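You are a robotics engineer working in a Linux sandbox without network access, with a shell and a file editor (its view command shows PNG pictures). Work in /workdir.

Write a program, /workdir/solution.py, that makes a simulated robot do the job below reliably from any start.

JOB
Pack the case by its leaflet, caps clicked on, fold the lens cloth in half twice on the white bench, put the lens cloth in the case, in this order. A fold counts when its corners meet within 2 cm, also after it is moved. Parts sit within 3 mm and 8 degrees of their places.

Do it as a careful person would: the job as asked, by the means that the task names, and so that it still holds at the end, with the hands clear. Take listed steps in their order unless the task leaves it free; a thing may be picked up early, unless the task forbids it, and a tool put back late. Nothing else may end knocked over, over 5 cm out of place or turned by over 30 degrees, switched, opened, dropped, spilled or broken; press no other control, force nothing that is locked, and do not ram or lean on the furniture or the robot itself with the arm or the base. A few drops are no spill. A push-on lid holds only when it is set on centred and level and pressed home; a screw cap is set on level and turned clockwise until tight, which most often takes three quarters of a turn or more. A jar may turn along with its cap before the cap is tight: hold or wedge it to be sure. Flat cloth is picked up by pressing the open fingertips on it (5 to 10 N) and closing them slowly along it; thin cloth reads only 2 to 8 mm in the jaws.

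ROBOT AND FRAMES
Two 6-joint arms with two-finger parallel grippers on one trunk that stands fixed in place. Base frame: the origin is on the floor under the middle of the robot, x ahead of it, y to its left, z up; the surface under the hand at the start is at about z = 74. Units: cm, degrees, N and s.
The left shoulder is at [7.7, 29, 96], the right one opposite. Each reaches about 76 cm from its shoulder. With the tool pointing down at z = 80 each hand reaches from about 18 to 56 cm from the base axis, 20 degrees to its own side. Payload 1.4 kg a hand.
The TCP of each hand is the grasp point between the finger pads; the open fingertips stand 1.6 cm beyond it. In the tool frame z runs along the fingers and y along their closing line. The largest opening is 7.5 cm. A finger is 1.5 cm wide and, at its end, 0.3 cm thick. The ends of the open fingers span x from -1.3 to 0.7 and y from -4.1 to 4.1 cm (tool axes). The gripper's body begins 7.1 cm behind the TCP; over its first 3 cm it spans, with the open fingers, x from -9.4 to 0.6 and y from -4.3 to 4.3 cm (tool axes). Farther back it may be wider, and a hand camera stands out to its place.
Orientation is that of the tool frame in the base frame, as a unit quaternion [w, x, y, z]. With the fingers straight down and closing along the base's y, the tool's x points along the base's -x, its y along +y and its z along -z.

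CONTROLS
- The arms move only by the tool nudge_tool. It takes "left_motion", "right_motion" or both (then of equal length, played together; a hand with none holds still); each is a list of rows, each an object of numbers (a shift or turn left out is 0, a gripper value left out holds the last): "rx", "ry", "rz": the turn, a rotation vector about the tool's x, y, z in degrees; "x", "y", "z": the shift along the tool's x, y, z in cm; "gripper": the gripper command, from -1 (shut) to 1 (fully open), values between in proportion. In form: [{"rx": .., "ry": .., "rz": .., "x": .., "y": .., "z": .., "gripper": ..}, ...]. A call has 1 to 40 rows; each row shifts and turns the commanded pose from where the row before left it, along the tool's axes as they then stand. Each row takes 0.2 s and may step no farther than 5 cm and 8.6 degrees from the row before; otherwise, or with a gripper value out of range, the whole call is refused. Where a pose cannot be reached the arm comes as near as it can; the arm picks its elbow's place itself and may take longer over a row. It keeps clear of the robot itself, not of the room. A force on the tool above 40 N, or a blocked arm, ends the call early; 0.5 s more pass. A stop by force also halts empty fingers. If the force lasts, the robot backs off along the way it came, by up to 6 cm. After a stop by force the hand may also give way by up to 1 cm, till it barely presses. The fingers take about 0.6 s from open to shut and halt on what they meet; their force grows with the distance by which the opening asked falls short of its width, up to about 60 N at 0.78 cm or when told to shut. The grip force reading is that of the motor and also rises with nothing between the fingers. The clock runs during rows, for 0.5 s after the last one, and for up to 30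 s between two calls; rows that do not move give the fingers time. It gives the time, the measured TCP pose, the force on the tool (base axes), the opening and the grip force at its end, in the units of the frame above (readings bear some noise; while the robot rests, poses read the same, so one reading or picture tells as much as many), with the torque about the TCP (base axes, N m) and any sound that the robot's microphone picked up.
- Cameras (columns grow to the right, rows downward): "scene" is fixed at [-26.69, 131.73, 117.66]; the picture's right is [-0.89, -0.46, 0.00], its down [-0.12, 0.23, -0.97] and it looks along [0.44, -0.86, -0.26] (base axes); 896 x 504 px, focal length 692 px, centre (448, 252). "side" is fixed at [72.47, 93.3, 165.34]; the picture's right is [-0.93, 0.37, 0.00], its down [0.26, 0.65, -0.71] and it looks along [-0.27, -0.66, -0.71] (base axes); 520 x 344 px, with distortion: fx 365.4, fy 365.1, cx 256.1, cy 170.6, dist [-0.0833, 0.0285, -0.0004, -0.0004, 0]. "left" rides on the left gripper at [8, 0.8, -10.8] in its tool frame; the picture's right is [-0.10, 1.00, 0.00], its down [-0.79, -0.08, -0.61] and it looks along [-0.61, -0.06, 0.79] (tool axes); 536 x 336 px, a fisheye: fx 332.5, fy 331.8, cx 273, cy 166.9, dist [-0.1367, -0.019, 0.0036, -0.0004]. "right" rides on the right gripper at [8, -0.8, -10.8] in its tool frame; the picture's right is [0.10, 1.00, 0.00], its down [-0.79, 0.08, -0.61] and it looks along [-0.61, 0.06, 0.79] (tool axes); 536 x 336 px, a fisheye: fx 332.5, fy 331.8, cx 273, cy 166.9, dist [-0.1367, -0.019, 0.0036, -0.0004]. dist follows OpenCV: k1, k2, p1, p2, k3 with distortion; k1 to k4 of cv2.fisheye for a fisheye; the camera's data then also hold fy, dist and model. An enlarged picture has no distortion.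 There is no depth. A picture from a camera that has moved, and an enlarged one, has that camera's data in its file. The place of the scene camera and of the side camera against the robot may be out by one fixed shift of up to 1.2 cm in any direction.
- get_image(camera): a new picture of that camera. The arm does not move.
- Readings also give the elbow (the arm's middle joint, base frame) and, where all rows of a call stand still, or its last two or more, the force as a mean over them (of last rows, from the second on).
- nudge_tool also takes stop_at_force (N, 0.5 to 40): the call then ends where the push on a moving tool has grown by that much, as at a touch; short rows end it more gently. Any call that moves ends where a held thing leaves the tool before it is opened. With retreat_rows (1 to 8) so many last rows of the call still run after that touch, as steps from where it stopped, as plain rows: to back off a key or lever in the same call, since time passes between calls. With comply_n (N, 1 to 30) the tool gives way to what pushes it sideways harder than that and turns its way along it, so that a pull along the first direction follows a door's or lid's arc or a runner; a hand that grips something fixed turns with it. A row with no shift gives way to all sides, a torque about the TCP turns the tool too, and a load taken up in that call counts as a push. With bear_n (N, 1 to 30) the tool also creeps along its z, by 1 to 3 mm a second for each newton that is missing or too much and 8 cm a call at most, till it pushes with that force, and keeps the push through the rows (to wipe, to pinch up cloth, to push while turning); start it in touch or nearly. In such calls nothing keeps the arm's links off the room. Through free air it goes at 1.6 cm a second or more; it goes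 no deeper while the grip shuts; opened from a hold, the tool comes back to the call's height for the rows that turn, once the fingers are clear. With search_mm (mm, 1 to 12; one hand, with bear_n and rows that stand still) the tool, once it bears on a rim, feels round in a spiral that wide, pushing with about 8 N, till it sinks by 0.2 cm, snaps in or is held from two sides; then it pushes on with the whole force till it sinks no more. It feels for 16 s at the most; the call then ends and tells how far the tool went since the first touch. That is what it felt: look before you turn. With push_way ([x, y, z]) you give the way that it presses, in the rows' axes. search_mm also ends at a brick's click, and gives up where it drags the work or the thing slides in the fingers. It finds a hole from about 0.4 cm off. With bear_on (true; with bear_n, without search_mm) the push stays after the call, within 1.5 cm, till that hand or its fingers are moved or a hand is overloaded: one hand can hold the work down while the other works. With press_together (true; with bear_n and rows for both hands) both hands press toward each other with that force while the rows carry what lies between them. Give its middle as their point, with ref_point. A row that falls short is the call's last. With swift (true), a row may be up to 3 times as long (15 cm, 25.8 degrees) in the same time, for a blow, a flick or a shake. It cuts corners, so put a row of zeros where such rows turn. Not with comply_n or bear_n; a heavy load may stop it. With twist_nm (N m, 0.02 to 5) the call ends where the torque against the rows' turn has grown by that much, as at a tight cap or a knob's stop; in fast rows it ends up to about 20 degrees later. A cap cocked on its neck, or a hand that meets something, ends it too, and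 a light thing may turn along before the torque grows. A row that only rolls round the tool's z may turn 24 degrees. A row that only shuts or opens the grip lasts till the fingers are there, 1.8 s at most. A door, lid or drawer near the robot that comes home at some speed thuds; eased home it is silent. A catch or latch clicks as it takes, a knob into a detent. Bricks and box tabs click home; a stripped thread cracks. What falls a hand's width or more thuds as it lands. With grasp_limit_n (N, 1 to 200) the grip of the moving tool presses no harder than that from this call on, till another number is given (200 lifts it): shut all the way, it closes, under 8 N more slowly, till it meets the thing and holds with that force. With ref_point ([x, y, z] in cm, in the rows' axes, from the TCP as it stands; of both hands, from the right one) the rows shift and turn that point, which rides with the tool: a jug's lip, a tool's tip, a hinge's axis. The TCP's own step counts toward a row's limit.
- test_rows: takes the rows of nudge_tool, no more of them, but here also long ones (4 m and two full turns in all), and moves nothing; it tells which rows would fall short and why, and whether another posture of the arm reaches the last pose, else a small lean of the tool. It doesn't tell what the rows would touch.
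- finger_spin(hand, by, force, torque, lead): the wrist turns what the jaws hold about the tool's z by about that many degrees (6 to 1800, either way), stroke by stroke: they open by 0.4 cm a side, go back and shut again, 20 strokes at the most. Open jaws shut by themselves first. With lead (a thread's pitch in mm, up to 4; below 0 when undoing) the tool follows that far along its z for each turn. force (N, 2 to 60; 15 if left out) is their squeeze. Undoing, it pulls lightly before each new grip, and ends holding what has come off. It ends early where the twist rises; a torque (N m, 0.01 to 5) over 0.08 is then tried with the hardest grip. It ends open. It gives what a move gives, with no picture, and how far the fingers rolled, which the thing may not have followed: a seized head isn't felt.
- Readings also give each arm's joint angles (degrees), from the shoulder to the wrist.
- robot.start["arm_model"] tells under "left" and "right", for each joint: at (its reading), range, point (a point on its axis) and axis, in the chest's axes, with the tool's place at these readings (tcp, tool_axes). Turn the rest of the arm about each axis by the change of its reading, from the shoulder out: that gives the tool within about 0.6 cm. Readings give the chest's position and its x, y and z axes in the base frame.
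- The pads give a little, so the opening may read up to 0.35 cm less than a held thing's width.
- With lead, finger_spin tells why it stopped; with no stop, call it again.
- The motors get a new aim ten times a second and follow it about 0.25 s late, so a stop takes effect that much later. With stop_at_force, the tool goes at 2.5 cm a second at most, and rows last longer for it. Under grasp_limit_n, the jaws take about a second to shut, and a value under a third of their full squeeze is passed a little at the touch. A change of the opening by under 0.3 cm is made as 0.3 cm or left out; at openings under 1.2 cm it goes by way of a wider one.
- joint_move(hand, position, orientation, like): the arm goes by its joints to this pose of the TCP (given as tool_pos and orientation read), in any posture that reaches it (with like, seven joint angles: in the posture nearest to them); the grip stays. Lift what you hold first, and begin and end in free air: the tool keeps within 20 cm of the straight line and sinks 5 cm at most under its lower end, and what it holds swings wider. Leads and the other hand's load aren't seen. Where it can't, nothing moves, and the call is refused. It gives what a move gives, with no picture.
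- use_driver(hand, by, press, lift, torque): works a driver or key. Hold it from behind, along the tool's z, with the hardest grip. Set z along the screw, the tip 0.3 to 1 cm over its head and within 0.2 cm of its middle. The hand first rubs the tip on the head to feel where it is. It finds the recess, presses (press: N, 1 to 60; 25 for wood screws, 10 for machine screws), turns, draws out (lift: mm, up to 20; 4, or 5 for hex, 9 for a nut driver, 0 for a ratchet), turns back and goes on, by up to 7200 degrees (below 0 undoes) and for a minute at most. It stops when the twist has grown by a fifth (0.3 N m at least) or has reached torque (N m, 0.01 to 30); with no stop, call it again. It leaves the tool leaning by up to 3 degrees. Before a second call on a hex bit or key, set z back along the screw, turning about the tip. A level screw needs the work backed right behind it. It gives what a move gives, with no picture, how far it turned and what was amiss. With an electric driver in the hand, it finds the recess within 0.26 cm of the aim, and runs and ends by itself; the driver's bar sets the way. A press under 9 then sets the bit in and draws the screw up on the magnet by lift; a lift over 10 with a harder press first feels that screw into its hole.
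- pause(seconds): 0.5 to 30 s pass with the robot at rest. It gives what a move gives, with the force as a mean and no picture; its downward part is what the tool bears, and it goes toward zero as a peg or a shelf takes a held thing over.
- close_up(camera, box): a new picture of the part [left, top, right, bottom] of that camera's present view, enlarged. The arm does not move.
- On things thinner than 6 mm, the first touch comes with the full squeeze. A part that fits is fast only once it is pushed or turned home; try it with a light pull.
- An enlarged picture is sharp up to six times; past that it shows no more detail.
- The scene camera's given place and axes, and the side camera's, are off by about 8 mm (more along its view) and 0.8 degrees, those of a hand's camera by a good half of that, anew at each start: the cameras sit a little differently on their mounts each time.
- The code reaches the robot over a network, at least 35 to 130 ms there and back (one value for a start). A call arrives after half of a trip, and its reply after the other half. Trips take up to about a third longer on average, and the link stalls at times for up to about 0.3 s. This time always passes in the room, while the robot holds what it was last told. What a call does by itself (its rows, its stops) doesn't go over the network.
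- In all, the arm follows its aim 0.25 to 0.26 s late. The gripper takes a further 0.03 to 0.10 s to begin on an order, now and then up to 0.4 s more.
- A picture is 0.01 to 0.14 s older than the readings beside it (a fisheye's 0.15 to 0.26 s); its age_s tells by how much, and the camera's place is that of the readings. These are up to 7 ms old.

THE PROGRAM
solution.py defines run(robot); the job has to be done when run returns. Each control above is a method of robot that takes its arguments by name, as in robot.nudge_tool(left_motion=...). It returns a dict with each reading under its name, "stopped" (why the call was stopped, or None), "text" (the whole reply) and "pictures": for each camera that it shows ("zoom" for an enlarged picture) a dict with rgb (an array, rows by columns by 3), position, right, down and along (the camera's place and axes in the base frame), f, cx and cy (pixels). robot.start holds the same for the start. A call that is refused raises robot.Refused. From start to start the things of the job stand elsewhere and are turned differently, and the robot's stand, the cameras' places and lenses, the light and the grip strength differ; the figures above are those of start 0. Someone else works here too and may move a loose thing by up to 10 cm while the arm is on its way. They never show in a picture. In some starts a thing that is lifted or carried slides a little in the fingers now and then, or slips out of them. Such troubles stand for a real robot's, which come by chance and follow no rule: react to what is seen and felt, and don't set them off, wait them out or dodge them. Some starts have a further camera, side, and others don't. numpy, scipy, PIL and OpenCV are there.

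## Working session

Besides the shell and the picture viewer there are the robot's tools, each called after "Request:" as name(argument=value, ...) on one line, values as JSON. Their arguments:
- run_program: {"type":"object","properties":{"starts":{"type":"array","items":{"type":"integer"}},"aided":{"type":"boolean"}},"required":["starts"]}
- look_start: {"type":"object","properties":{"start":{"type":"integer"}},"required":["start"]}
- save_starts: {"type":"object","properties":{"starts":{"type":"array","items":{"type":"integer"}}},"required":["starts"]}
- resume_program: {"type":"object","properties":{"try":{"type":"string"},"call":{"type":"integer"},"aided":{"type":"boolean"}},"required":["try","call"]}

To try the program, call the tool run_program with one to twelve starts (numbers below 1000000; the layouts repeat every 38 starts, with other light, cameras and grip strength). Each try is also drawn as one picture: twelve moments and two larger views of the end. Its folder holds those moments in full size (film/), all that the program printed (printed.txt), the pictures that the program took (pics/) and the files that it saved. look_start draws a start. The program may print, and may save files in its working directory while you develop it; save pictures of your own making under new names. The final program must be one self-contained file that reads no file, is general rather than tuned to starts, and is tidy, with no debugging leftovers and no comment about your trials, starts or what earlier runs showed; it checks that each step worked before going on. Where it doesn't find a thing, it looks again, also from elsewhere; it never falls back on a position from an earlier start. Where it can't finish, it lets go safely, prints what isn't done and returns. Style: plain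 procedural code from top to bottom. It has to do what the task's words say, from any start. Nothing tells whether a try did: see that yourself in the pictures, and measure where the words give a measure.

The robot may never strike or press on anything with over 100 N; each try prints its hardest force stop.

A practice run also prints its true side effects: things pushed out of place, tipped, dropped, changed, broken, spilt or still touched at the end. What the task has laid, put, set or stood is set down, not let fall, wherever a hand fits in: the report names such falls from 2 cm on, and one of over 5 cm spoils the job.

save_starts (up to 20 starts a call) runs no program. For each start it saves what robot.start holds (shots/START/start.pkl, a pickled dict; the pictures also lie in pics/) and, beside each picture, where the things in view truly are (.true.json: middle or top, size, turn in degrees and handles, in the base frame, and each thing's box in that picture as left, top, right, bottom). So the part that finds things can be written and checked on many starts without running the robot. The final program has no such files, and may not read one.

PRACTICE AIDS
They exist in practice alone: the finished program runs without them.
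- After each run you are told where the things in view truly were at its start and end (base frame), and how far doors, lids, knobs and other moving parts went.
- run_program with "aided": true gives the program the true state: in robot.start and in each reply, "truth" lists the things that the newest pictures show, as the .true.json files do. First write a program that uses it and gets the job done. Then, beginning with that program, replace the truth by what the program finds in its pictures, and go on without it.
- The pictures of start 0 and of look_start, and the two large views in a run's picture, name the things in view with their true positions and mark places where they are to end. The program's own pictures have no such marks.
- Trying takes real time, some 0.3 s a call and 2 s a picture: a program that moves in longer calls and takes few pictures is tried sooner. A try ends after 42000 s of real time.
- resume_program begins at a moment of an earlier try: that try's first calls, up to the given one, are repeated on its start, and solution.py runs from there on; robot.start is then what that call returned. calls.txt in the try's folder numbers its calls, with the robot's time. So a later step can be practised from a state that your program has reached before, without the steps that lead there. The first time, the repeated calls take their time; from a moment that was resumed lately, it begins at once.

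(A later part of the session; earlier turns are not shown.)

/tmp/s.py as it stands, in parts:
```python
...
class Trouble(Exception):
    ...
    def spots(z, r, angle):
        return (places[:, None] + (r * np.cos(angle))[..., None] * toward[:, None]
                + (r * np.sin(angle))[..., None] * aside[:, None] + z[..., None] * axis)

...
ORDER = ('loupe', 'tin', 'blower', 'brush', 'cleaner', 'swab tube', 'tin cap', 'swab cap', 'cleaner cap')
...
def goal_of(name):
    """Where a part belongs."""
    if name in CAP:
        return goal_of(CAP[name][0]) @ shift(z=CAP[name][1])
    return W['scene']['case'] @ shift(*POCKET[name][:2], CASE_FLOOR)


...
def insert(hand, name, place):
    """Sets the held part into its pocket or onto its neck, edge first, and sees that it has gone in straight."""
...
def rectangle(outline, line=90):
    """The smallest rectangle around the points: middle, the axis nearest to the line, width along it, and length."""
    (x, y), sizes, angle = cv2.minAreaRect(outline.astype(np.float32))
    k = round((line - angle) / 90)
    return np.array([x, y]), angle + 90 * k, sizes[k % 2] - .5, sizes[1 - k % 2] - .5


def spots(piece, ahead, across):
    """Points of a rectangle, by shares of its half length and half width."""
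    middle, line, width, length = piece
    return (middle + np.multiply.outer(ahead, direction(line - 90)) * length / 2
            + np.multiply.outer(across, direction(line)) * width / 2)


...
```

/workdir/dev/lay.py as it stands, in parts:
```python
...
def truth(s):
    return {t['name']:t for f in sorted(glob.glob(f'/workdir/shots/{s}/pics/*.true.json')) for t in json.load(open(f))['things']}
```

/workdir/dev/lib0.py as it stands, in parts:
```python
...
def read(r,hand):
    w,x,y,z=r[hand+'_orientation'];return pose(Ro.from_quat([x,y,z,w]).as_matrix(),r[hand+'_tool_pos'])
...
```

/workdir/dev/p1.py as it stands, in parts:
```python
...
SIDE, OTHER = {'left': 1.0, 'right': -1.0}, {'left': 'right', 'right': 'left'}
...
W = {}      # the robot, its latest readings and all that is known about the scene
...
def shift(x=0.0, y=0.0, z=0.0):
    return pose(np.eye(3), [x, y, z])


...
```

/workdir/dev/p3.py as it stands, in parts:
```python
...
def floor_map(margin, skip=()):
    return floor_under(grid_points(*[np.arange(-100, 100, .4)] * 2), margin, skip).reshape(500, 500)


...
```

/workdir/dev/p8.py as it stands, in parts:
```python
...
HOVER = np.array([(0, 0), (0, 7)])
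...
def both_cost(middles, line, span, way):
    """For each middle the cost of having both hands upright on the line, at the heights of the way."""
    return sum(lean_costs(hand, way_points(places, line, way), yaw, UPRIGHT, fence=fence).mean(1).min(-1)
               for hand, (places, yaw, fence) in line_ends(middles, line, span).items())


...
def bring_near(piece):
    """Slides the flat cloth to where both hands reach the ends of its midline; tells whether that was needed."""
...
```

```bash
cd /workdir/dev; cat mock.py lay.py lg.py mc.py; ls /workdir/ | tail; ls /workdir/runs 2>/dev/null | tail -3
```

```text
"""kinematic stand-in for the robot, to catch crashes offline: python3 mock.py layout [file]"""
import sys,os,pickle,time,numpy as np,cv2
os.chdir('/workdir');sys.path.insert(0,'dev')
from lay import truth
M={};exec(open('dev/p1.py').read()+open('dev/p2.py').read(),M);globals().update({k:v for k,v in M.items() if k[0]!='_'})
NAMES={'polish tin':'tin','eye loupe':'loupe','lens brush':'brush','dust blower':'blower','swab tube':'swab tube','lens cleaner':'cleaner','cleaner cap':'cleaner cap','swab cap':'swab cap','polish cap':'tin cap','blue case':'case'}
M['hand_hulls']=lambda w:[ConvexHull([[x,k*(w/2+y),z] for z,xs,ys in ((1.55,(.65,-.8),(0,.3)),(-7.1,(.7,-9.4),(0,2.2))) for x in xs for y in ys]).equations for k in (1,-1)]
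class Robot:
    class Refused(Exception): pass
    def __init__(s,lay):
        s.T=truth(lay);s.scene={NAMES[n]:shift(t['centre'][0],t['centre'][1],74) for n,t in s.T.items() if n in NAMES}
        s.cmd={h:tool([30.6,12.9*SIDE[h],95.9]) for h in SIDE};s.q={h:joints_for(h,s.cmd[h]) for h in SIDE};s.w={h:7.5 for h in SIDE};s.t=0;s.held={};s.n=0
        s.start=s.reply();s.start['truth']=list(s.T.values())
    def reply(s,text=''):
        r={'stopped':None,'text':text,'time_s':s.t}
        for h in SIDE:
            T=forward(h,s.q[h]);r.update({h+'_tool_pos':T[:3,3],h+'_orientation':np.roll(Rotation.from_matrix(T[:3,:3]).as_quat(),1),h+'_width':s.w[h],h+'_joint angles':np.insert(s.q[h],2,0),h+'_wrist_force':np.zeros(3),h+'_gripper_force':0,h+'_moment':np.zeros(3)})
        r['truth']=[{'name':k,'centre':apply(s.scene[n],[0,0,1.2 if n=='case' else SHAPE[n][:,0].max()/2]),'tilt':0} for k,n in NAMES.items()]
        return r
    def floor(s,n,P):
        c=apply(inv(s.scene['case']),P[:3,3])
        if n+' cap' not in SHAPE and n not in POCKET:
            b={'tin cap':'tin','swab cap':'swab tube','cleaner cap':'cleaner'}[n]
            if norm(s.scene[b][:2,3]-P[:2,3])<1: return s.scene[b][2,3]+{'tin':2.4,'swab tube':5.9,'cleaner':6.0}[b]
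        if (abs(c[:2])<CASE_HALF).all(): return 74+(CASE_FLOOR if n in POCKET and norm(c[:2]-POCKET[n][:2])<.3 else FOAM_TOP)
        return 74
    def step(s,h,g=None):
        q=joints_for(h,s.cmd[h])
        if not np.isfinite(q).all(): print('MOCK unreachable',h,s.cmd[h][:3,3]);return
        d=np.array([.15,.9,.3,.45,.45,.4]);q=q-[0,-.15,0,0,0,0];s.q[h]=np.clip(np.clip(s.q[h],q-d,q+d),*LIMITS.T);T=forward(h,s.q[h])
        if h in s.held:
            n,G=s.held[h];P=T@G;f=s.floor(n,P)
            if P[2,3]<f:
                T=shift(0,0,f-P[2,3])@T;s.q[h]=joints_for(h,T)
            s.scene[n]=T@G
        z=apply(T,[.7,0,1.6])[2]
        if z<74.1: T=shift(0,0,74.1-z)@T;s.q[h]=joints_for(h,T)
        if g is not None:
            w=(g+1)*3.75;s.w[h]=max(w,.2*(z<74.5))
            for n in SHAPE:
                p=apply(inv(s.scene[n]),apply(T,[0,0,.8]));R=SHAPE[n][:,1].max()
                if norm(p[:2])<1.2 and -.3<p[2]<SHAPE[n][:,0].max()+.3 and (h not in s.held or s.held[h][0]==n):
                    if w<2*R:
                        s.w[h]=2*R-.1
                        if h not in s.held: G=inv(T)@s.scene[n];G[1,3]=0;s.held[h]=(n,G)
                    elif h in s.held: del s.held[h];P=s.scene[n];s.scene[n]=shift(P[0,3],P[1,3],s.floor(n,P))
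    def nudge_tool(s,left_motion=None,right_motion=None,**k):
        s.n+=1
        for h,rows in (('left',left_motion),('right',right_motion)):
            assert rows is None or 0<len(rows)<=40
            for r in rows or []:
                v=np.array([r.get(a,0) for a in ('x','y','z','rx','ry','rz')]);assert norm(v[:3])<=5 and norm(v[3:])<=8.6,v
                s.cmd[h]=s.cmd[h]@twist(v);s.step(h,r.get('gripper'));s.t+=.2
        s.t+=.6;return s.reply('heard: snap' if any('cap' in n and s.scene[n][2,3]<s.floor(n,s.scene[n])+.02 and s.scene[n][2,3]>76 for n,_ in s.held.values()) else '')
    def pause(s,seconds): s.t+=seconds;return s.reply()
    def joint_move(s,hand,position,orientation,like=None):
        s.cmd[hand]=pose(Rotation.from_quat(np.roll(orientation,-1)).as_matrix(),position);s.step(hand);s.t+=1;return s.reply()
    def cam(s,h):
        z=unit(np.array([-.61,-.06*SIDE[h],.79]));x=unit(np.cross([-.79,-.08*SIDE[h],-.61],z));T=forward(h,s.q[h])
        return {'tool':T,'camera':T@pose(np.array([x,np.cross(z,x),z]).T,[8,.8*SIDE[h],-10.8]),'opening':s.w[h],'other hand':(forward(OTHER[h],s.q[OTHER[h]]),s.w[OTHER[h]]),'f':np.array([332.5,332.5]),'centre':np.array([273,167.]),'dist':np.array([-.1367,-.019,.0036,-.0004]),'image':np.zeros((336,536,3))}
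    def draw(s,v):
        h,w=v['image'].shape[:2];U=np.mgrid[:h,:w][::-1].reshape(2,-1).T.astype(float);i,c=expect(v,U,s.scene)
        d=rays(v,U);o=v['camera'][:3,3];P=o+d*((74-o[2])/d[:,2:]);C=np.array(s.T['lens cloth']['corners'])[:,:2]
        ins=np.array([np.cross(C[j]-C[j-1],P[:,:2]-C[j-1]) for j in range(4)]);c[(i==-1)&((ins>0).all(0)|(ins<0).all(0))]=COLOUR['cloth']
        c[(i==-1)&(P[:,0]<s.scene['case'][0,3]-31)]=(.3,.6,.8);c[i==-2]=.22
        T=v['camera'];p={'rgb':cv2.GaussianBlur((c.reshape(h,w,3)*170+np.random.randn(h,w,3)*3).clip(0,255),(0,0),.7).astype(np.uint8),'position':T[:3,3],'right':T[:3,0],'down':T[:3,1],'along':T[:3,2],'f':v['f'][0],'cx':v['centre'][0],'cy':v['centre'][1]}
        if v['dist'] is not None: p.update(model='fisheye',dist=v['dist'],fy=v['f'][1])
        return p
    def get_image(s,camera): return {'pictures':{camera:s.draw(s.cam(camera))} if camera in SIDE else {camera:s.draw(s.cam('left'))},'truth':[s.T['lens cloth']]}
    def close_up(s,camera,box):
        if camera not in SIDE: return {'pictures':{'zoom':s.draw(s.cam('left'))}}
        v=s.cam(camera);assert 0<=box[0]<box[2]<=536 and 0<=box[1]<box[3]<=336,box
        z=rays(v,np.array([(box[0]+box[2])/2,(box[1]+box[3])/2]));x=unit(np.cross(v['camera'][:3,1],z));v['camera'][:3,:3]=np.array([x,np.cross(z,x),z]).T
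        v.update(dist=None,f=np.full(2,332.*300/(box[2]-box[0])),centre=np.full(2,150.),image=np.zeros((300,300,3)));return {'pictures':{'zoom':s.draw(v)}}
if __name__=='__main__':
    import warnings;warnings.simplefilter('ignore',DeprecationWarning)
    src=open('solution.py').read();os.makedirs('/tmp/mock',exist_ok=True)
    for lay in sys.argv[1:]:
        os.chdir('/workdir');R=Robot(int(lay));D='/tmp/mock'+(lay if os.environ.get('SEP') else '');os.makedirs(D,exist_ok=True);os.chdir(D);G={};exec(compile(src,'/workdir/solution.py','exec'),G);t0=time.time();G['run'](R)
        print('MOCK',lay,'done',R.n,'calls',round(R.t),'s sim',round(time.time()-t0),'s real')
import glob,json
def truth(s):
    return {t['name']:t for f in sorted(glob.glob(f'/workdir/shots/{s}/pics/*.true.json')) for t in json.load(open(f))['things']}
from stg import *
np.set_printoptions(precision=2,suppress=True,linewidth=170,floatmode='fixed',sign=' ')
def load(*runs):
    out={}
    for r in runs:
        for d in sorted(glob.glob('/workdir/runs/%s_*'%r)):
            L={l.split()[1]:np.array(l.split()[2:],float) for l in open(d+'/log.txt') if l.startswith('LG')}
            L['var']=open(d+'/printed.txt').readline();R=rows(d+'/log.txt');L['w']=R['way2'][0][4] if 'way2' in R else 0;out[d[-4:]]=L
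    return out
def steps(D,key,tags):
    A=np.array([[L[t] for t in tags] for L in D.values() if key in L['var'] and all(t in L for t in tags)]);print(key,len(A),'   Pu Pv d dv e ev z1 z2 max')
    for t,x in zip(tags[1:],np.diff(A,axis=1).transpose(1,0,2)): print('%8s'%t,x.mean(0),x.std(0)[:6])
if __name__=='__main__':
    D=load('112')
    for s,L in D.items(): print(s,L['w'],L['var'][-5:-2],f(*L['first']),'| comb',f(*(L['borne']-L['first'])[[0,2,4]]),'|',f(*L['free']))
    for k in('2.5','4.5'): steps(D,k,['first','combed','borne','second','free'])
    for k in('loop','crease'): steps(D,k,['free','slid','gripped','up','on','bay','out','down','end'])
import numpy as np
N=40000;R=np.random.default_rng(0)
def n(m,s): return m+s*R.standard_t(6,N)*.82
def sim(pu=.42,pv=.5,d=1.1,dd=.4,e=.65,de=.15,st=.32,z1=1.0,z2=1.25,g=.42,sd=.35,mu=.2):
    Pu,Pv,D,Dv,E,Ev=n(mu,pu),n(.15,pv),n(d,sd),n(-.2,.3),n(e,.3),n(.55,g);Z1,Z2=n(z1,.2),n(z2,.2);ok=True
    for k in range(2):
        c=np.array([[E/2,Ev/2,0*E+.08],[Pu+D/2,Pv+Dv/2,Z1],[Pu-D/2,Pv-Dv/2,Z2],[-E/2,-Ev/2,0*E]]);X=c[:,None]-c
        a,b=np.linalg.norm(X,axis=2),np.linalg.norm(X[:,:,:2],axis=2);i=np.arange(4)
        ok=ok&(np.array([a.max((0,1)),b.max((0,1)),a[i,i-1].max(0),b[i,i-1].max(0)])<2)
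        Pu,Pv,D,Dv,E,Ev=Pu+n(-st,st),Pv+n(-st,st),D+n(dd,st),Dv+n(-.6*st,.6*st),E+n(de,st/2),Ev+n(-st,st/2)
    return ok.mean(1).round(2)
print('            max3d maxxy adj3d adjxy')
for k,v in dict(now={},comb=dict(d=.3,mu=.1),nostow=dict(st=.1,dd=.1,de=0,mu=0),P=dict(pu=.25,pv=.3),z=dict(z1=.4,z2=.6),g=dict(g=.2),comb_nostow=dict(d=.3,st=.1,dd=.1,de=0,mu=0),comb_P=dict(d=.3,pu=.25,pv=.3,mu=.1),P_nostow=dict(pu=.25,pv=.3,st=.1,dd=.1,de=0,mu=0),all=dict(d=.3,pu=.25,pv=.3,st=.1,dd=.1,de=0,mu=0)).items(): print('%12s'%k,sim(**v))
__pycache__
dev
pics
runs
shots
solution.py
start0
summ.txt
v
112_start3614
112_start3621
112_start3640
```

```bash
cd /workdir/dev; python3 lg.py; grep -h "slid" /workdir/runs/112_*/log.txt | grep -v LG | head -20; cat stg.py
```

```text
3500 0.22 4.5 +.7 +.4 +1.7 -1.1 +1.2 +.4 +.1 +1.4 +2.4 | comb +.1 -.1 +.1 | +.8 +.3 +1.6 -1.0 +1.3 +.4 +.1 +1.4 +2.3
3507 0.45 2.5 +.1 +.1 +1.2 -.2 +.7 +.9 +1.2 +1.5 +1.7 | comb +.2 -.2 -.1 | +.5 +.0 +0.9 -.1 +.7 +.9 +1.0 +1.3 +1.7
3526 0.47 2.5 +.5 +.3 +1.0 -.4 +.7 +.6 +1.0 +1.2 +1.8 | comb +.1 -.1 +.0 | +.7 +.3 +.9 -.3 +.8 +.5 +.9 +1.1 +1.8
3538 0.49 2.5 -.1 +.8 +.4 +.0 +.7 +.6 +1.1 +1.3 +1.7 | comb +.1 +.0 +.0 | -.1 +.8 +.2 +.1 +.7 +.6 +1.1 +1.3 +1.6
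3545 0.22 4.5 +.4 -.5 +1.2 -1.0 +1.2 +.3 +.4 +1.1 +1.9 | comb +.4 -.7 -.1 | +.8 -.5 +.5 -.6 +1.1 +.3 +.3 +1.0 +1.7
3564 0.25 4.5 -.1 +.4 +1.1 -.4 +.2 +.6 +.9 +1.2 +1.6 | comb +.1 -.1 +.1 | +.1 +.5 +.9 -.5 +.2 +.6 +.9 +1.2 +1.6
3576 0.26 4.5 +.7 -.0 +.7 -.6 +.7 +.5 +.2 +.9 +1.4 | comb +.1 -.3 +.1 | +.8 +.0 +.5 -.6 +.7 +.6 +.2 +.9 +1.4
3583 0.22 2.5 +.0 +.5 +1.4 -.3 +1.3 +.3 +.2 +1.1 +1.7 | comb +.1 -.2 +.0 | -.0 +.4 +1.5 -.0 +1.3 +.3 +.2 +1.1 +1.7
3602 0.29 2.5 -.1 +2.2 +1.8 +.0 -1.1 +2.6 +1.2 +1.3 +4.0 | comb +.1 -.2 +.2 | +.6 +2.0 +1.5 -.3 -.4 +2.7 +1.2 +1.3 +3.8
3614 0.22 2.5 +.1 +1.6 +2.0 -.7 +.2 +1.8 +.1 +1.4 +3.3 | comb +.1 -.1 +.1 | +.7 +1.7 +1.1 -1.0 +.5 +1.7 +.1 +.8 +3.2
3621 0.43 4.5 +.4 -.1 +.8 -.3 +.8 +.5 +1.2 +1.4 +1.7 | comb +.3 -.4 -.0 | +.7 -.2 +.5 -.1 +.8 +.4 +1.1 +1.5 +1.8
3640 0.27 4.5 -.3 +1.3 +0.9 -.6 +.2 +.2 +.9 +1.1 +2.1 | comb +.4 -.5 +.0 | +.2 +1.1 +.3 -.3 +.2 +.2 +.7 +1.1 +1.8
2.5 6    Pu Pv d dv e ev z1 z2 max
  combed [ 0.12 -0.02 -0.14 -0.01  0.02 -0.04 -0.03 -0.02 -0.04] [ 0.05  0.04  0.06  0.09  0.08  0.08]
   borne [-0.01 -0.00  0.02 -0.00  0.00  0.00  0.00  0.00 -0.01] [ 0.03  0.01  0.06  0.02  0.00  0.00]
  second [ 0.15  0.04 -0.25  0.09 -0.05  0.02 -0.05 -0.35 -0.08] [ 0.17  0.05  0.44  0.12  0.08  0.08]
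    free [ 0.05 -0.08  0.08 -0.09  0.20  0.03  0.03  0.22  0.06] [ 0.13  0.07  0.12  0.14  0.29  0.14]
4.5 6    Pu Pv d dv e ev z1 z2 max
  combed [ 0.25 -0.10 -0.38  0.18  0.05 -0.02 -0.07 -0.05 -0.05] [ 0.12  0.06  0.22  0.18  0.06  0.06]
   borne [-0.02 -0.01  0.01 -0.01 -0.01  0.02  0.00  0.00 -0.02] [ 0.04  0.02  0.03  0.01  0.03  0.04]
  second [ 0.07 -0.01 -0.15  0.07 -0.02 -0.02 -0.03 -0.05 -0.08] [ 0.04  0.05  0.08  0.06  0.07  0.06]
    free [-0.05  0.06  0.14 -0.07 -0.01  0.02  0.03  0.10  0.03] [ 0.09  0.04  0.11  0.08  0.04  0.03]
loop 6    Pu Pv d dv e ev z1 z2 max
    slid [-0.18 -0.06  0.16  0.09  0.02 -0.04 -0.03 -0.05 -0.06] [ 0.07  0.03  0.13  0.10  0.03  0.07]
 gripped [-0.73  0.05  0.97 -0.13 -0.02  0.02  0.00  0.03  0.69] [ 0.44  0.19  0.80  0.25  0.04  0.04]
      up [-0.31 -0.07  0.07 -0.22 -0.21 -0.03 -0.02 -0.00  0.27] [ 0.23  0.12  0.30  0.10  0.26  0.08]
      on [-0.22 -0.02  0.12 -0.05 -0.25 -0.06  0.03  0.13  0.23] [ 0.20  0.18  0.20  0.14  0.16  0.11]
     bay [-0.03 -0.07 -0.08  0.02 -0.05  0.05 -0.00 -0.18 -0.12] [ 0.10  0.08  0.11  0.07  0.05  0.11]
     out [ 0.01 -0.07  0.03  0.01  0.02  0.03  0.07  0.05  0.05] [ 0.05  0.08  0.15  0.06  0.09  0.05]
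    down [-0.03  0.01  0.00  0.07 -0.03 -0.02  0.03  0.02 -0.01] [ 0.04  0.03  0.06  0.05  0.05  0.09]
     end [ 0.08  0.00 -0.10 -0.03  0.03  0.00 -0.02 -0.05 -0.09] [ 0.04  0.04  0.13  0.07  0.05  0.00]
crease 6    Pu Pv d dv e ev z1 z2 max
    slid [ 0.07 -0.08 -0.09  0.18  0.01 -0.02 -0.00  0.07 -0.05] [ 0.12  0.08  0.22  0.17  0.05  0.03]
 gripped [-0.02 -0.11  0.03  0.22  0.05  0.00  0.02  0.03 -0.01] [ 0.04  0.13  0.08  0.23  0.07  0.12]
      up [ 0.06 -0.14 -0.07  0.13 -0.00 -0.02 -0.02 -0.00  0.01] [ 0.08  0.19  0.11  0.07  0.06  0.07]
      on [ 0.24 -0.26 -0.22  0.21  0.05 -0.12  0.00  0.03  0.17] [ 0.17  0.16  0.16  0.17  0.10  0.16]
     bay [ 0.05 -0.10  0.03 -0.02  0.02 -0.05  0.02  0.02  0.10] [ 0.09  0.13  0.08  0.12  0.04  0.05]
     out [ 0.11 -0.10  0.02 -0.00  0.04 -0.07 -0.05 -0.05  0.09] [ 0.04  0.06  0.09  0.08  0.07  0.09]
    down [-0.02  0.03 -0.00  0.10 -0.00  0.03 -0.02  0.02 -0.03] [ 0.08  0.06  0.06  0.12  0.05  0.05]
     end [-0.01  0.07  0.06 -0.10 -0.03  0.03  0.00 -0.02 -0.08] [ 0.04  0.04  0.10  0.13  0.05  0.05]
cost slide the cloth into reach -15.5
slid (array([53.2 ,  9.03]), 174.68545532226562, 13.897144317626953, 14.41815185546875) [52.59  9.52]
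cost slide the cloth into reach -17.2
slid (array([53.75,  4.62]), 180.0, 13.499998092651367, 13.749998092651367) [53.28  4.85]
cost slide the cloth into reach -18.6
slid (array([54.58,  4.61]), 84.95755004882812, 14.36870288848877, 13.826691627502441) [53.11  4.29]
cost slide the cloth into reach -15.8
slid (array([52.51,  9.48]), 178.4088592529297, 14.237369537353516, 13.376591682434082) [52.31  9.53]
cost slide the cloth into reach -17.4
slid (array([54.45,  4.7 ]), 87.39744567871094, 13.633133888244629, 14.087211608886719) [53.24  4.59]
cost slide the cloth into reach -18.9
slid (array([53.38,  4.38]), 180.0, 13.75, 13.75) [52.97  4.43]
cost slide the cloth into reach -16.9
slid (array([53.38,  9.12]), 90.0, 13.75, 13.75) [52.21  9.54]
cost slide the cloth into reach -17.8
slid (array([54.89,  5.54]), 86.18592071533203, 14.167440414428711, 13.718436241149902) [53.22  4.59]
cost slide the cloth into reach -19.9
slid (array([53.5 ,  3.25]), 180.0, 14.999998092651367, 14.999998092651367) [53.04  4.19]
cost slide the cloth into reach -17.7
slid (array([53.25,  9.75]), 90.0, 15.0, 14.0) [52.37  9.45]
"""per-stage corner mismatches: python3 stg.py run [run..]"""
import sys,glob,re,numpy as np
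def rows(f):
    out={}
    for l in open(f):
        m=re.match(r'(\w+)\s+u \[(.*?)\] v \[(.*?)\] z \[(.*?)\] max (\S+) w (\S+) (\S+)(?: \[(.*?)\])?',l)
        if m: out.setdefault(m[1],[]).append([np.array(m[i].split(),float) for i in (2,3,4)]+[float(m[5]),float(m[6]),float(m[7]),np.array((m[8] or '0 0 0').split(),float)])
    return out
def f(*a): return ' '.join(('%+.1f'%x).replace('0.','.') if abs(x)<.95 else '%+.1f'%x for x in a)
if __name__=='__main__':
  for r in sys.argv[1:]:
    for d in sorted(glob.glob('/workdir/runs/%s_*'%r)):
        try: R=rows(d+'/log.txt')
        except Exception: continue
        s=d.split('/')[-1].replace('_start',':')
        for t in ('strip','shut2','way2'):
            if t in R: u,v,z,*o=R[t][-1 if t=='shut2' else 0];s+=' |%s %s'%(t[:2],f(u[0]-u[3],v[0]-v[3]))+(' n %s'%f(v[1]-v[2]) if t=='strip' else ' z %.1f %.1f w %.2f %.2f'%(z[1],z[2],o[1],o[2]) if t=='shut2' else '')
        for t in ('rel2','end2'):
            if t in R:
                u,v,z,m,*o=R[t][0];s+=' |%s 03 %s 12 %s P %s z %.1f %.1f = %.1f'%(t[:3],f(u[0]-u[3],v[0]-v[3]),f(u[1]-u[2],v[1]-v[2]),f((u[1]+u[2]-u[0]-u[3])/2,(v[1]+v[2]-v[0]-v[3])/2),z[1],z[2],m) if t=='rel2' else ' > %.1f'%m
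        print(s)
```

```bash
cd /workdir/dev; sed -n 120,207p p1.py; grep -n "^def \|^[A-Z_, ]* = " p2.py p4.py p5.py p6.py; grep -n -A22 "^def press\|^def use" p4.py p6.py
```

```text
                       [39.9, 30 * s, 128.4], [43.4, 30 * s, 128.4]])
    axes = np.array([[0, 0, -s], [0, 1, 0], [0, 1, 0], [0, 1, 0], [0, 0, s], [-s, 0, 0]])
    T, moved_points, moved_axes = np.eye(4), [], []
    for p, a, angle in zip(points, axes, q - np.array([0, 0, 90, 0, 90, 0])):
        moved_points.append(apply(T, p))
        moved_axes.append(T[:3, :3] @ a)
        R = rot(a * angle)
        T = T @ pose(R, p - R @ p)
    return T @ tool([56.53, 30 * s, 124.0], 0, 90), np.array(moved_points), np.array(moved_axes)


def forward(hand, q):
    return chain(hand, q)[0]


def joints_for(hand, T):
    """Joint angles for one pose or an array of poses; the elbow is past straight where the arm is too short."""
    s = SIDE[hand]
    x, z, p = T[..., :3, 0], T[..., :3, 2], T[..., :3, 3]
    wrist = p - 16.63 * z - 4.4 * x - [6, 30 * s, 96]
    azimuth = np.arctan2(wrist[..., 1], wrist[..., 0])
    c, n = np.cos(azimuth), np.sin(azimuth)
    z_out, z_side = z[..., 0] * c + z[..., 1] * n, z[..., 1] * c - z[..., 0] * n
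    x_out, x_side = x[..., 0] * c + x[..., 1] * n, x[..., 1] * c - x[..., 0] * n
    dip = np.arctan2(-z[..., 2], z_out)
    dip = np.where(dip < -np.pi / 2, dip + 2 * np.pi, dip)
    swing = np.arcsin(np.clip(z_side, -1, 1))
    r = np.hypot(wrist[..., 0], wrist[..., 1]) - 2 - 7.4 * np.cos(dip)
    h = wrist[..., 2] + 7.4 * np.sin(dip)
    k = (r * r + h * h - UPPER_ARM ** 2 - FOREARM ** 2) / (2 * UPPER_ARM * FOREARM)
    bend = np.arccos(np.clip(k, -1, 1))
    shoulder = np.arctan2(r, h) - np.arctan2(FOREARM * np.sin(bend), UPPER_ARM + FOREARM * np.cos(bend))
    elbow = bend - ELBOW_BEND
    roll = np.arctan2(np.cos(swing) * x_side - np.sin(swing) * (x_out * np.cos(dip) - x[..., 2] * np.sin(dip)),
                      -x_out * np.sin(dip) - x[..., 2] * np.cos(dip))
    return np.degrees(np.stack([-s * azimuth, shoulder, elbow + np.pi / 2 - 3 * np.maximum(k - 1, 0),
                                dip - shoulder - elbow, np.pi / 2 + s * swing, -s * roll], -1))


def joint_room(hand, T):
    """How many degrees the nearest joint stays from its limit or the elbow from straight."""
    q = np.array([joints_for(hand, T), joints_for(hand, shift(*-W['drift'][hand]) @ T) - W['offset'][hand]])
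    return np.minimum(np.minimum(q - LIMITS[:, 0], LIMITS[:, 1] - q).min(-1), (q[..., 2] - 22) / 2).min(0)


def jacobian(hand, q, T):
    """Shift and turn of the frame T, in its own axes, for one degree of each joint."""
    _, points, axes = chain(hand, q)
    return np.vstack([(np.radians(np.cross(axes, T[:3, 3] - points)) @ T[:3, :3]).T, (axes @ T[:3, :3]).T])


def read_pose(hand):
    return forward(hand, read_joints(hand))


def read_joints(hand):
    """The joints' readings, refined by the finer reading of the tool's place."""
    q = np.delete(W['reply'][hand + '_joint angles'], 2)
    here = forward(hand, q)[:3, 3]
    J = jacobian(hand, q, shift(*here))[:3]
    return q + J.T @ np.linalg.solve(J @ J.T + .03 * np.eye(3), W['reply'][hand + '_tool_pos'] - here)


def steering(hand, q):
    """Degrees of each joint for one cm of the tool along each base axis."""
    return np.linalg.inv(jacobian(hand, q, shift(*forward(hand, q)[:3, 3])))[:, :3]


def joint_error(hand, steer):
    """By how much the joints differ from their readings: fixed offsets, and a bounded drift of the tool."""
    drift = steer @ W['drift'][hand]
    return W['offset'][hand] + drift / max(1, abs(drift).max() / 10)


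def tool_now(hand):
    """Where the tool really is, by the calibration."""
    q = read_joints(hand)
    return forward(hand, q + joint_error(hand, steering(hand, q)))


def height_of(name):
    return SHAPE[name][:, 0].max()


def opening(hand):
    return W['reply'][hand + '_width']


p2.py:3:def make_view(hand, picture):
p2.py:22:def place_view(view):
p2.py:28:def lens(view, angle):
p2.py:36:def project(view, points):
p2.py:42:def rays(view, pixels):
p2.py:49:def in_picture(view, pixels):
p2.py:55:def sample(image, pixels):
p2.py:63:def likeness(seen, colour, spread=.09):
p2.py:72:def hit_convex(origin, directions, planes):
p2.py:80:def box_planes(low, high):
p2.py:84:def hit_case(origin, directions):
p2.py:100:def bands(name):
p2.py:107:def band_colours(name, axis):
p2.py:114:def hit_part(name, origin, directions, axis):
p2.py:117:    A, B, C = (directions[:, :2] ** 2).sum(1)[:, None], directions[:, :2] @ origin[:2, None], origin[:2] @ origin[:2]
p2.py:130:def hand_hulls(width):
p2.py:137:def hidden_by_hands(view, directions, distance=np.inf, both=True):
p2.py:144:def expect(view, pixels, scene):
p2.py:159:def line_points(a, b, spacing):
p2.py:166:def ring_points(x, y, z, r, spacing):
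p2.py:171:def model_edges(name, eye):
p2.py:194:def measure_edges(view, name, scene, reach, frame):
p2.py:235:def fit(views, name, guess, spread, reaches, riders=()):
p2.py:252:        T = T @ twist(step)
p4.py:3:FINGERTIPS = np.array([[.6, 3.98, 1.5], [.6, -3.98, 1.5]])
p4.py:4:ON_BENCH = np.array([1.5, 1.5, .001, .001, .001, .001])     # how far the six coordinates of a standing part may be off
p4.py:5:ANY_CASE = np.array([5, 5, 2, 5, 5, 8])
p4.py:6:SAME_CASE = np.array([.3, .3, .2, .4, .4, .4])
p4.py:9:def look(hand):
p4.py:13:def close_look(view, middle, radius):
p4.py:22:def usable(view, pixels):
p4.py:32:def grid_points(xs, ys, z=BENCH):
p4.py:37:def search_case(view):
p4.py:51:def see_case(view):
p4.py:62:def align(views, held=()):
p4.py:89:def see_fingertips(views):
p4.py:104:def calibrate(sightings, tips):
p4.py:129:        J = np.stack([(misfits(x + d) - r) / .01 for d in .01 * np.eye(33)], -1).reshape(-1, 33)
p4.py:135:def part_score(view, name, places, axis):
p4.py:167:def combined_score(views, name, places, axis=np.array([0, 0, 1])):
p4.py:178:def ground_places(step=.4):
p4.py:187:def vacant(places, radius):
p4.py:193:def find_parts(views):
p4.py:206:def see_part(views, name, guesses, spread, least=.5):
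p4.py:218:def search_part(views, name, places):
p4.py:223:        R = rot([0, 0, yaw]) @ rot([0, tilt, 0])
p4.py:237:def best_view(hands, targets, need):
p4.py:259:def use(hand):
p4.py:266:def survey():
p5.py:3:ORDER = ('loupe', 'tin', 'blower', 'brush', 'cleaner', 'swab tube', 'tin cap', 'swab cap', 'cleaner cap')
p5.py:5:CAP = {'tin cap': ('tin', 2.37, 3.2), 'swab cap': ('swab tube', 5.92, 6.86), 'cleaner cap': ('cleaner', 6.04, 7.04)}
p5.py:7:HOLD = {'loupe': (1.8, (2.0,), 45), 'tin': (2.3, (1.5,), 45), 'blower': (2.25, (2.3, 3.0), 25),
p5.py:10:PITCHES = (-42, -34, -10, 0, 10, 20, 28, 35, 41, 46, 50, 54, 58)
p5.py:11:TURNS = np.array([twist([0, 0, 0, 0, 0, yaw]) for yaw in range(-180, 180, 10)])
p5.py:12:EYE = np.array([8, 0, -10.8])       # the hand's camera in the tool frame
p5.py:15:def goal_of(name):
p5.py:22:def hold_of(name, tip, pitch):
p5.py:28:def hold_costs(hand, name, hold, frames, spare):
p5.py:43:def free_stands(name):
p5.py:50:def plan_move(name):
p5.py:77:def plan_stand(hand, name):
p6.py:3:IN_FINGERS = np.array([.6, .25, .6, 2, 6, .001])
p6.py:4:SWINGS = (0, 20, -20, 40, -40)
p6.py:5:IN_CASE = np.array([.3, .3, .3, 6, 6, .001])
p6.py:6:ASIDE = .15 * np.array([(0, 0), (0, 0), (-1, 0), (1, 0), (0, 1), (0, -1), (0, 0)])      # aims of the tries to set a part in
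p6.py:9:def look_at(hand, name, around=3):
p6.py:21:def follow_case(view):
p6.py:31:def watch(hand, name, held=()):
p6.py:46:def find_again(name):
p6.py:67:def lose(name):
p6.py:72:def holds(hand, name):
p6.py:76:def pick(hand, name, hold):
p6.py:107:def see_held(hand, name, goal, swings=(0,)):
p6.py:127:def carry(hand, name, goal):
p6.py:132:def hover(hand, goal, rise, within):
p6.py:143:def strain(hand, grip, forces):
p6.py:150:def leads(hand, grip, forces):
p6.py:156:def press(hand, grip, force):
p6.py:162:def rub(hand, T, force, sideways):
p6.py:170:def lower(hand, goal, entry, lean):
p6.py:180:def aim(hand, name, place, goal, spot, rise):
p6.py:195:def insert(hand, name, place):
p6.py:229:def click_on(hand, name):
p6.py:239:def set_down(hand, name, place):
p6.py:252:def put_aside(hand, name):
p6.py:269:def let_go(hand, name):
p6.py:279:def seated(name):
p6.py:286:def review(hand, name):
p6.py:307:def move_part(name):
p6.py:339:def pack_case():
p4.py:259:def use(hand):
p4.py-260-    """Gets the other hand out of the way."""
p4.py-261-    if W['active'] not in (None, hand):
p4.py-262-        park(W['active'])
p4.py-263-    W['active'] = hand
p4.py-264-
p4.py-265-
p4.py-266-def survey():
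p4.py-267-    """Looks over the bench, calibrates both arms on the case and finds the parts."""
p4.py-268-    sightings, views = [], []
p4.py-269-
p4.py-270-    def sight(hand, T):
p4.py-271-        travel(hand, T, FULL_OPEN)
p4.py-272-        view = W['open view'][hand] = look(hand)
p4.py-273-        views.append(view)
p4.py-274-        seen = see_case(view)
p4.py-275-        if seen:
p4.py-276-            W['scene'].setdefault('case', pose(rot([0, 0, np.degrees(seen[0][1, 0])]), [*seen[0][:2, 3], BENCH]))
p4.py-277-            sightings.append((view, inv(view['camera']) @ seen[0], seen[1]))
p4.py-278-            calibrate(sightings, [])
p4.py-279-        return seen
p4.py-280-
p4.py-281-    for hand in SIDE:
--
p6.py:156:def press(hand, grip, force):
p6.py-157-    """Pushes the frame grip straight down with the force."""
p6.py-158-    start, end = joints_for(hand, W['command'][hand]), read_joints(hand) + leads(hand, grip, np.array([0, 0, -force]))
p6.py-159-    return send({hand: [start + (end - start) * k for k in (.34, .67, 1, 1)]})
p6.py-160-
p6.py-161-
p6.py-162-def rub(hand, T, force, sideways):
p6.py-163-    """Presses the held part down at the pose and pushes it round in all directions, so that it finds its way in."""
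p6.py-164-    k = np.arange(14)
p6.py-165-    round_about = sideways * np.interp(k, [0, 2, 11, 13], [0, 1, 1, 0])[:, None] * direction(45 * k + 180) * [1, 1.4]
p6.py-166-    forces = np.c_[(round_about + [.08 * force, 0]) @ T[:2, :2].T, -force * np.interp(k, [0, 2, 11, 13], [.3, 1, 1, .7])]
p6.py-167-    return send({hand: motor_angles(hand, T @ inv(W['grip'])) + leads(hand, W['grip'], forces)})
p6.py-168-
p6.py-169-
p6.py-170-def lower(hand, goal, entry, lean):
p6.py-171-    """Lowers the held part step by step, but no farther than it follows. Gives its height over the goal."""
p6.py-172-    for k, rise in enumerate(np.arange(entry - .3, -.75, -.45)):
p6.py-173-        glide(hand, shift(z=rise) @ goal @ twist(lean * ([k < 1] * 3 + [k < 2] * 3)) @ inv(W['grip']), .25)
p6.py-174-        left = -miss_of(hand, goal, W['grip'])[2]
p6.py-175-        if left > rise + .5 or left < .15:
p6.py-176-            break
p6.py-177-    return left
p6.py-178-
```

```bash
cd /workdir/dev; cat ly3.py; echo ----; cat ly2.py; echo ---; cat ly.py; ls /workdir/shots | tr '\n' ' '; cat mk.sh; nproc
```

```text
from tv import *
ims=[]
for d,name,p,ids in (('096_start2024','swab tube',(42.6,-25.1,75.3),(194,195,196)),('096_start2020','cleaner',(64.9,10.5,75.7),(172,173,174))):
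    VS,C=load(d);W['scene']=dict(VS[ids[0]]['scene']);W['scene'].pop(name,None);vs=[VS[i] for i in ids];[align([v]) for v in vs]
    P=grid_points(p[0]+np.arange(-2,2,.2),p[1]+np.arange(-2,2,.2));best=[]
    r,h=SHAPE[name][:,1].max(),height_of(name)
    for yaw in range(0,360,5):
        R=rot([0,0,yaw])@rot([0,90,0]);feet=P+[0,0,r]-h/2*R[:,2];s=combined_score(vs,name,feet,R[:,2]);best.append((s.max(),yaw,pose(R,feet[s.argmax()])))
    s,yaw,T=max(best,key=lambda b:b[0]);print(name,s,yaw,apply(T,[0,0,h/2]),[np.array(part_score(v,name,T[None,:3,3],T[:3,2])).ravel() for v in vs],fit(vs,name,T,[.3,.6,.6,10,5,.001],(.8,.5,.3,.15,.1))[1:3])
    print([ (c['true'][name]) for c in C[VS[ids[0]]['n']-3:VS[ids[-1]]['n']] if c and name in c['true']])
    row=[]
    for v in vs:
        im=cv2.resize((v['image']*v['white']).clip(0,255).astype(np.uint8)[...,::-1],None,fx=2,fy=2);
        for q in project(v,apply(T,part_points(name))): cv2.circle(im,tuple((2*q).astype(int)),1,(0,0,255))
        u,w=(2*project(v,np.array(p))).astype(int);im=np.pad(im,((400,400),(400,400),(0,0)));row.append(im[w+270:w+530,u+250:u+550] if 0<u<1072 and 0<w<672 else np.zeros((260,300,3),np.uint8))
    ims.append(np.hstack(row))
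cv2.imwrite('v/a.png',np.vstack(ims))
----
from tv import *
import time
def note(t):
    if t[0]=='search': print('   ',round(t[2],2),round(t[3],2),t[4],t[5][:3,2].round(1),apply(t[5],[0,0,height_of(t[1])/2]).round(1))
import tv;tv.note=note
for d,name,p,sets in (('096_start2024','swab tube',(42.6,-25.1,75.3),[(189,190),(194,195),(194,195,196)]),('096_start2020','cleaner',(64.9,10.5,75.7),[(171,172),(172,173,174),(174,175,176)])):
    VS,C=load(d)
    for ids in sets:
        W['scene']=dict(VS[ids[0]]['scene']);W['scene'].pop(name,None);vs=[VS[i] for i in ids]
        print(d,ids,[align([v]) for v in vs]);P=ground_places();t=time.time()
        r=search_part(vs,name,P[norm(P-p)<15]);print('  ->',r is not None,round(time.time()-t,1))
---
from tv import *
rows=[]
for d,p,n0 in (('096_start2024',(42.6,-25.1,75.3),513),('096_start2020',(64.9,10.5,75.7),452)):
    VS,C=load(d);ims=[]
    for v in VS:
        if v['n']>=n0 and v['dist'] is not None and len(ims)<8:
            m=project(v,np.array(p))
            if not usable(v,m): print(d,v['id'],'unseen');continue
            im=(v['image'][...,::-1]*200).clip(0,255).astype(np.uint8);im=cv2.resize(cv2.getRectSubPix(im,(140,140),tuple(map(float,m))),(200,200));cv2.putText(im,str(v['id']),(3,14),0,.5,(0,0,255));ims.append(im)
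    rows.append(np.hstack(ims+[np.zeros((200,200,3),np.uint8)]*(8-len(ims))))
cv2.imwrite('v/a.png',np.vstack(rows))
0 1 10 11 12 13 14 15 16 17 18 19 2 20 21 22 23 24 25 26 27 28 29 3 30 31 32 33 34 35 36 37 4 5 6 7 8 9 #!/bin/bash
cd /workdir/dev; cat "$@" > /workdir/solution.py; python3 -m py_compile /workdir/solution.py
2
```

```bash
cd /workdir/dev; cat > pl.py <<'E'
"""planning-only set-up: from pl import *; setup(layout)"""
import sys;sys.path.insert(0,'/workdir/dev')
from lay import truth
exec(''.join(open('/workdir/dev/p%d.py'%i).read() for i in range(1,10)))
np.set_printoptions(precision=1,suppress=True,linewidth=180)
def note(t): pass
def setup(lay):
    T=truth(lay);c=T['blue case']['centre'];W.update(scene={'case':shift(c[0],c[1],74)},offset={h:np.zeros(6) for h in SIDE},drift={h:np.zeros(3) for h in SIDE},front=c[0]-28.3)
    for n in ORDER: W['scene'][n]=goal_of(n)
    W['floor']=floor_map(1.5);r=rectangle(np.array(T['lens cloth']['corners'])[:,:2]);return (r[0],r[1],28.,28.)
E
cat > pn.py <<'E'
from pl import *
import pl
for lay in range(38):
    p=setup(lay);G=[];pl.slide=lambda p,g,l:G.append((g,l));bring_near(p);c=W['scene']['case'][:2,3]
    def info(m,l): s=spots((m,l,28,28),np.array([-1,-1,1,1]),np.array([-1,1,1,-1]));return '%s %3.0f room %.1f gap %.1f cost %.2f'%(m,l,s[:,0].min()-W['front'],s[:,1].min()-c[1]-16.1,both_cost(m[None],l,25.6,HOVER)[0])
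    print(lay,c.round(),info(*p[:2]),'->',info(*G[0]) if G else '')
E
time python3 pn.py
```

```text
0 [ 58. -14.] [57.8 26.8]  98 room 12.3 gap 9.4 cost 543.25 -> [47.7 18.5]  90 room 4.0 gap 2.9 cost 0.11
1 [ 58. -10.] [51.2 36. ] 118 room 2.6 gap 10.6 cost 543.18 -> [46.2 24.5]  90 room 2.5 gap 3.9 cost 0.19
2 [ 48. -14.] [42.2 28.3] 109 room 4.6 gap 8.9 cost 2.45 -> [39.2 26. ]  90 room 5.5 gap 10.4 cost 0.05
3 [ 53. -14.] [46.8 30.3]  99 room 6.2 gap 12.7 cost 2.45 -> [42.7 23. ]  90 room 4.0 gap 7.4 cost 0.06
4 [ 53. -20.] [47.2 25.9]  88 room 8.0 gap 14.9 cost 0.26 -> 
5 [ 53. -14.] [47.5 28.1]  92 room 8.2 gap 12.0 cost 2.33 -> [44.2 21.5]  90 room 5.5 gap 5.9 cost 0.06
6 [ 63. -14.] [54.5 25.6]  94 room 4.7 gap 8.9 cost 2.51 -> [52.7 21.5]  80 room 1.8 gap 3.7 cost 0.22
7 [ 58. -30.] [50.9 12.8]  80 room 5.0 gap 10.0 cost 0.04 -> 
8 [ 58. -10.] [54.5 33.5] 100 room 8.6 gap 10.8 cost 543.18 -> [46.2 24.5]  90 room 2.5 gap 3.9 cost 0.19
9 [ 58. -20.] [46.2 22.7]  96 room 1.1 gap 10.7 cost 0.40 -> 
10 [ 63. -10.] [60.8 31.7]  93 room 11.5 gap 10.5 cost 544.28 -> [52.7 24.5]  80 room 1.8 gap 1.7 cost 0.31
11 [ 53. -24.] [50.8 20.7]  79 room 9.6 gap 12.6 cost 0.17 -> 
12 [ 58. -14.] [52.2 25.6] 100 room 6.3 gap 7.9 cost 226.87 -> [47.7 18.5]  90 room 4.0 gap 2.9 cost 0.11
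13 [ 58. -10.] [52.4 34.6]  89 room 8.3 gap 13.6 cost 543.19 -> [49.2 26. ]  80 room 3.3 gap 3.2 cost 0.21
14 [ 63. -14.] [57.5 29.1]  83 room 7.1 gap 11.8 cost 75.43 -> [54.2 21.5]  80 room 3.3 gap 3.7 cost 0.31
15 [ 58. -20.] [57.6 22.1]  97 room 12.3 gap 9.8 cost 255.40 -> [49.2 15.5]  90 room 5.5 gap 4.9 cost 0.08
16 [ 53. -24.] [44.1 19.5]  95 room 4.1 gap 12.7 cost 0.06 -> 
17 [ 48. -14.] [46.3 22.9]  94 room 11.7 gap 6.3 cost 1.30 -> [43.7 21.5]  90 room 10.0 gap 5.9 cost 0.05
18 [ 58. -20.] [55.  23.7]  95 room 10.1 gap 12.0 cost 226.63 -> [47.7 17. ]  90 room 4.0 gap 6.4 cost 0.06
19 [ 48. -20.] [42.5 20.9]  96 room 7.3 gap 8.8 cost 0.28 -> 
20 [ 53. -20.] [51.  20.3]  91 room 11.9 gap 9.4 cost 37.52 -> [47.2 17. ]  90 room 8.5 gap 6.4 cost 0.05
21 [ 48. -20.] [46.  22.5] 100 room 10.0 gap 9.6 cost 3.04 -> [40.7 21.5] 100 room 4.8 gap 8.7 cost 0.06
22 [ 53. -24.] [44.9 16.7] 104 room 3.2 gap 8.2 cost 0.36 -> 
23 [ 58. -14.] [50.7 27.9]  74 room 3.6 gap 9.0 cost 0.27 -> 
24 [ 53. -10.] [45.1 34.1]  95 room 5.4 gap 12.5 cost 2.46 -> [42.7 23. ]  90 room 4.0 gap 2.4 cost 0.06
25 [ 63. -14.] [55.7 27.1] 105 room 3.8 gap 8.4 cost 543.18 -> [54.2 21.5]  80 room 3.3 gap 3.7 cost 0.31
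26 [ 48. -30.] [44.8 15.2] 100 room 8.8 gap 12.3 cost 0.08 -> 
27 [ 53. -10.] [47.9 34.8]  90 room 9.1 gap 14.2 cost 2.65 -> [42.7 23. ]  90 room 4.0 gap 2.4 cost 0.06
28 [ 48. -24.] [36.9 15.1]  99 room 1.2 gap 7.6 cost 0.06 -> 
29 [ 48. -10.] [44.  26.3]  83 room 8.6 gap 4.0 cost 0.22 -> 
30 [ 53. -24.] [46.1 16. ] 109 room 3.5 gap 6.5 cost 2.28 -> [44.2 17. ] 100 room 3.3 gap 9.2 cost 0.07
31 [ 63. -30.] [60.6 10.9]  93 room 11.2 gap 9.7 cost 227.97 -> [52.7  8. ]  90 room 4.0 gap 7.4 cost 0.08
32 [ 63. -14.] [58. 31.]  87 room 8.5 gap 14.6 cost 543.58 -> [54.2 21.5]  80 room 3.3 gap 3.7 cost 0.31
33 [ 58. -24.] [47.8 18.6] 105 room 1.0 gap 9.9 cost 0.74 -> 
34 [ 58. -20.] [54.9 22. ]  86 room 10.2 gap 10.5 cost 2.35 -> [50.7 17. ]  80 room 4.8 gap 4.2 cost 0.06
35 [ 53. -20.] [53.1 22. ]  99 room 12.4 gap 9.4 cost 42.69 -> [47.2 17. ]  90 room 8.5 gap 6.4 cost 0.05
36 [ 53. -20.] [46.8 21.7]  95 room 6.9 gap 9.9 cost 1.19 -> [45.7 20. ]  90 room 7.0 gap 9.4 cost 0.07
37 [ 48. -24.] [40.6 20.9]  76 room 3.8 gap 12.2 cost 0.04 -> 
real	0m17.486s
user	0m20.308s
sys	0m0.939s
```

```bash
cd /workdir/runs/111_start4034; ls; ls film | head -30; grep -n "bear_n" calls.txt | cut -c1-260 | head -12; ls pics | wc -l; ls pics | tail -70 | tr '\n' ' '
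```

```text
calls.txt
film
film.png
pics
printed.txt
solution.py
00_0s.png
01_42s.png
02_100s.png
03_143s.png
04_201s.png
05_283s.png
06_438s.png
07_603s.png
08_791s.png
09_934s.png
10_1100s.png
11_1243s.png
656
768_left.json 768_left.png 769_zoom.json 769_zoom.png 773_left.json 773_left.png 775_left.json 775_left.png 777_left.json 777_left.png 786_left.json 786_left.png 788_left.json 788_left.png 798_left.json 798_left.png 800_left.json 800_left.png 802_left.json 802_left.png 812_left.json 812_left.png 814_left.json 814_left.png 817_left.json 817_left.png 826_left.json 826_left.png 828_left.json 828_left.png 830_left.json 830_left.png 833_right.json 833_right.png 837_left.json 837_left.png 868_left.json 868_left.png 870_left.json 870_left.png 873_right.json 873_right.png 876_left.json 876_left.png 894_left.json 894_left.png 898_left.json 898_left.png 900_left.json 900_left.png 902_left.json 902_left.png 903_right.json 903_right.png 924_left.json 924_left.png 927_left.json 927_left.png 930_right.json 930_right.png 949_right.json 949_right.png 952_right.json 952_right.png 954_right.json 954_right.png 977_right.json 977_right.png 979_right.json 979_right.png 
```

```bash
cd /workdir/runs/111_start4034; sed -n 770,830p calls.txt | cut -c1-120 | head -5; python3 - <<'E'
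import cv2,numpy as np
ims=[cv2.putText(cv2.resize(cv2.imread('pics/%d_left.png'%n),(402,252)),str(n),(5,20),0,.6,(0,0,255)) for n in (773,775,786,788,798,800,812,814,826)]
cv2.imwrite('/workdir/v/a.png',np.vstack([np.hstack(ims[i:i+3]) for i in (0,3,6)]))
E
```

```text
770 890.9 s joint_move
771 893.1 s nudge_tool
772 893.9 s joint_move
773 895.1 s nudge_tool
774 898.8 s nudge_tool
```

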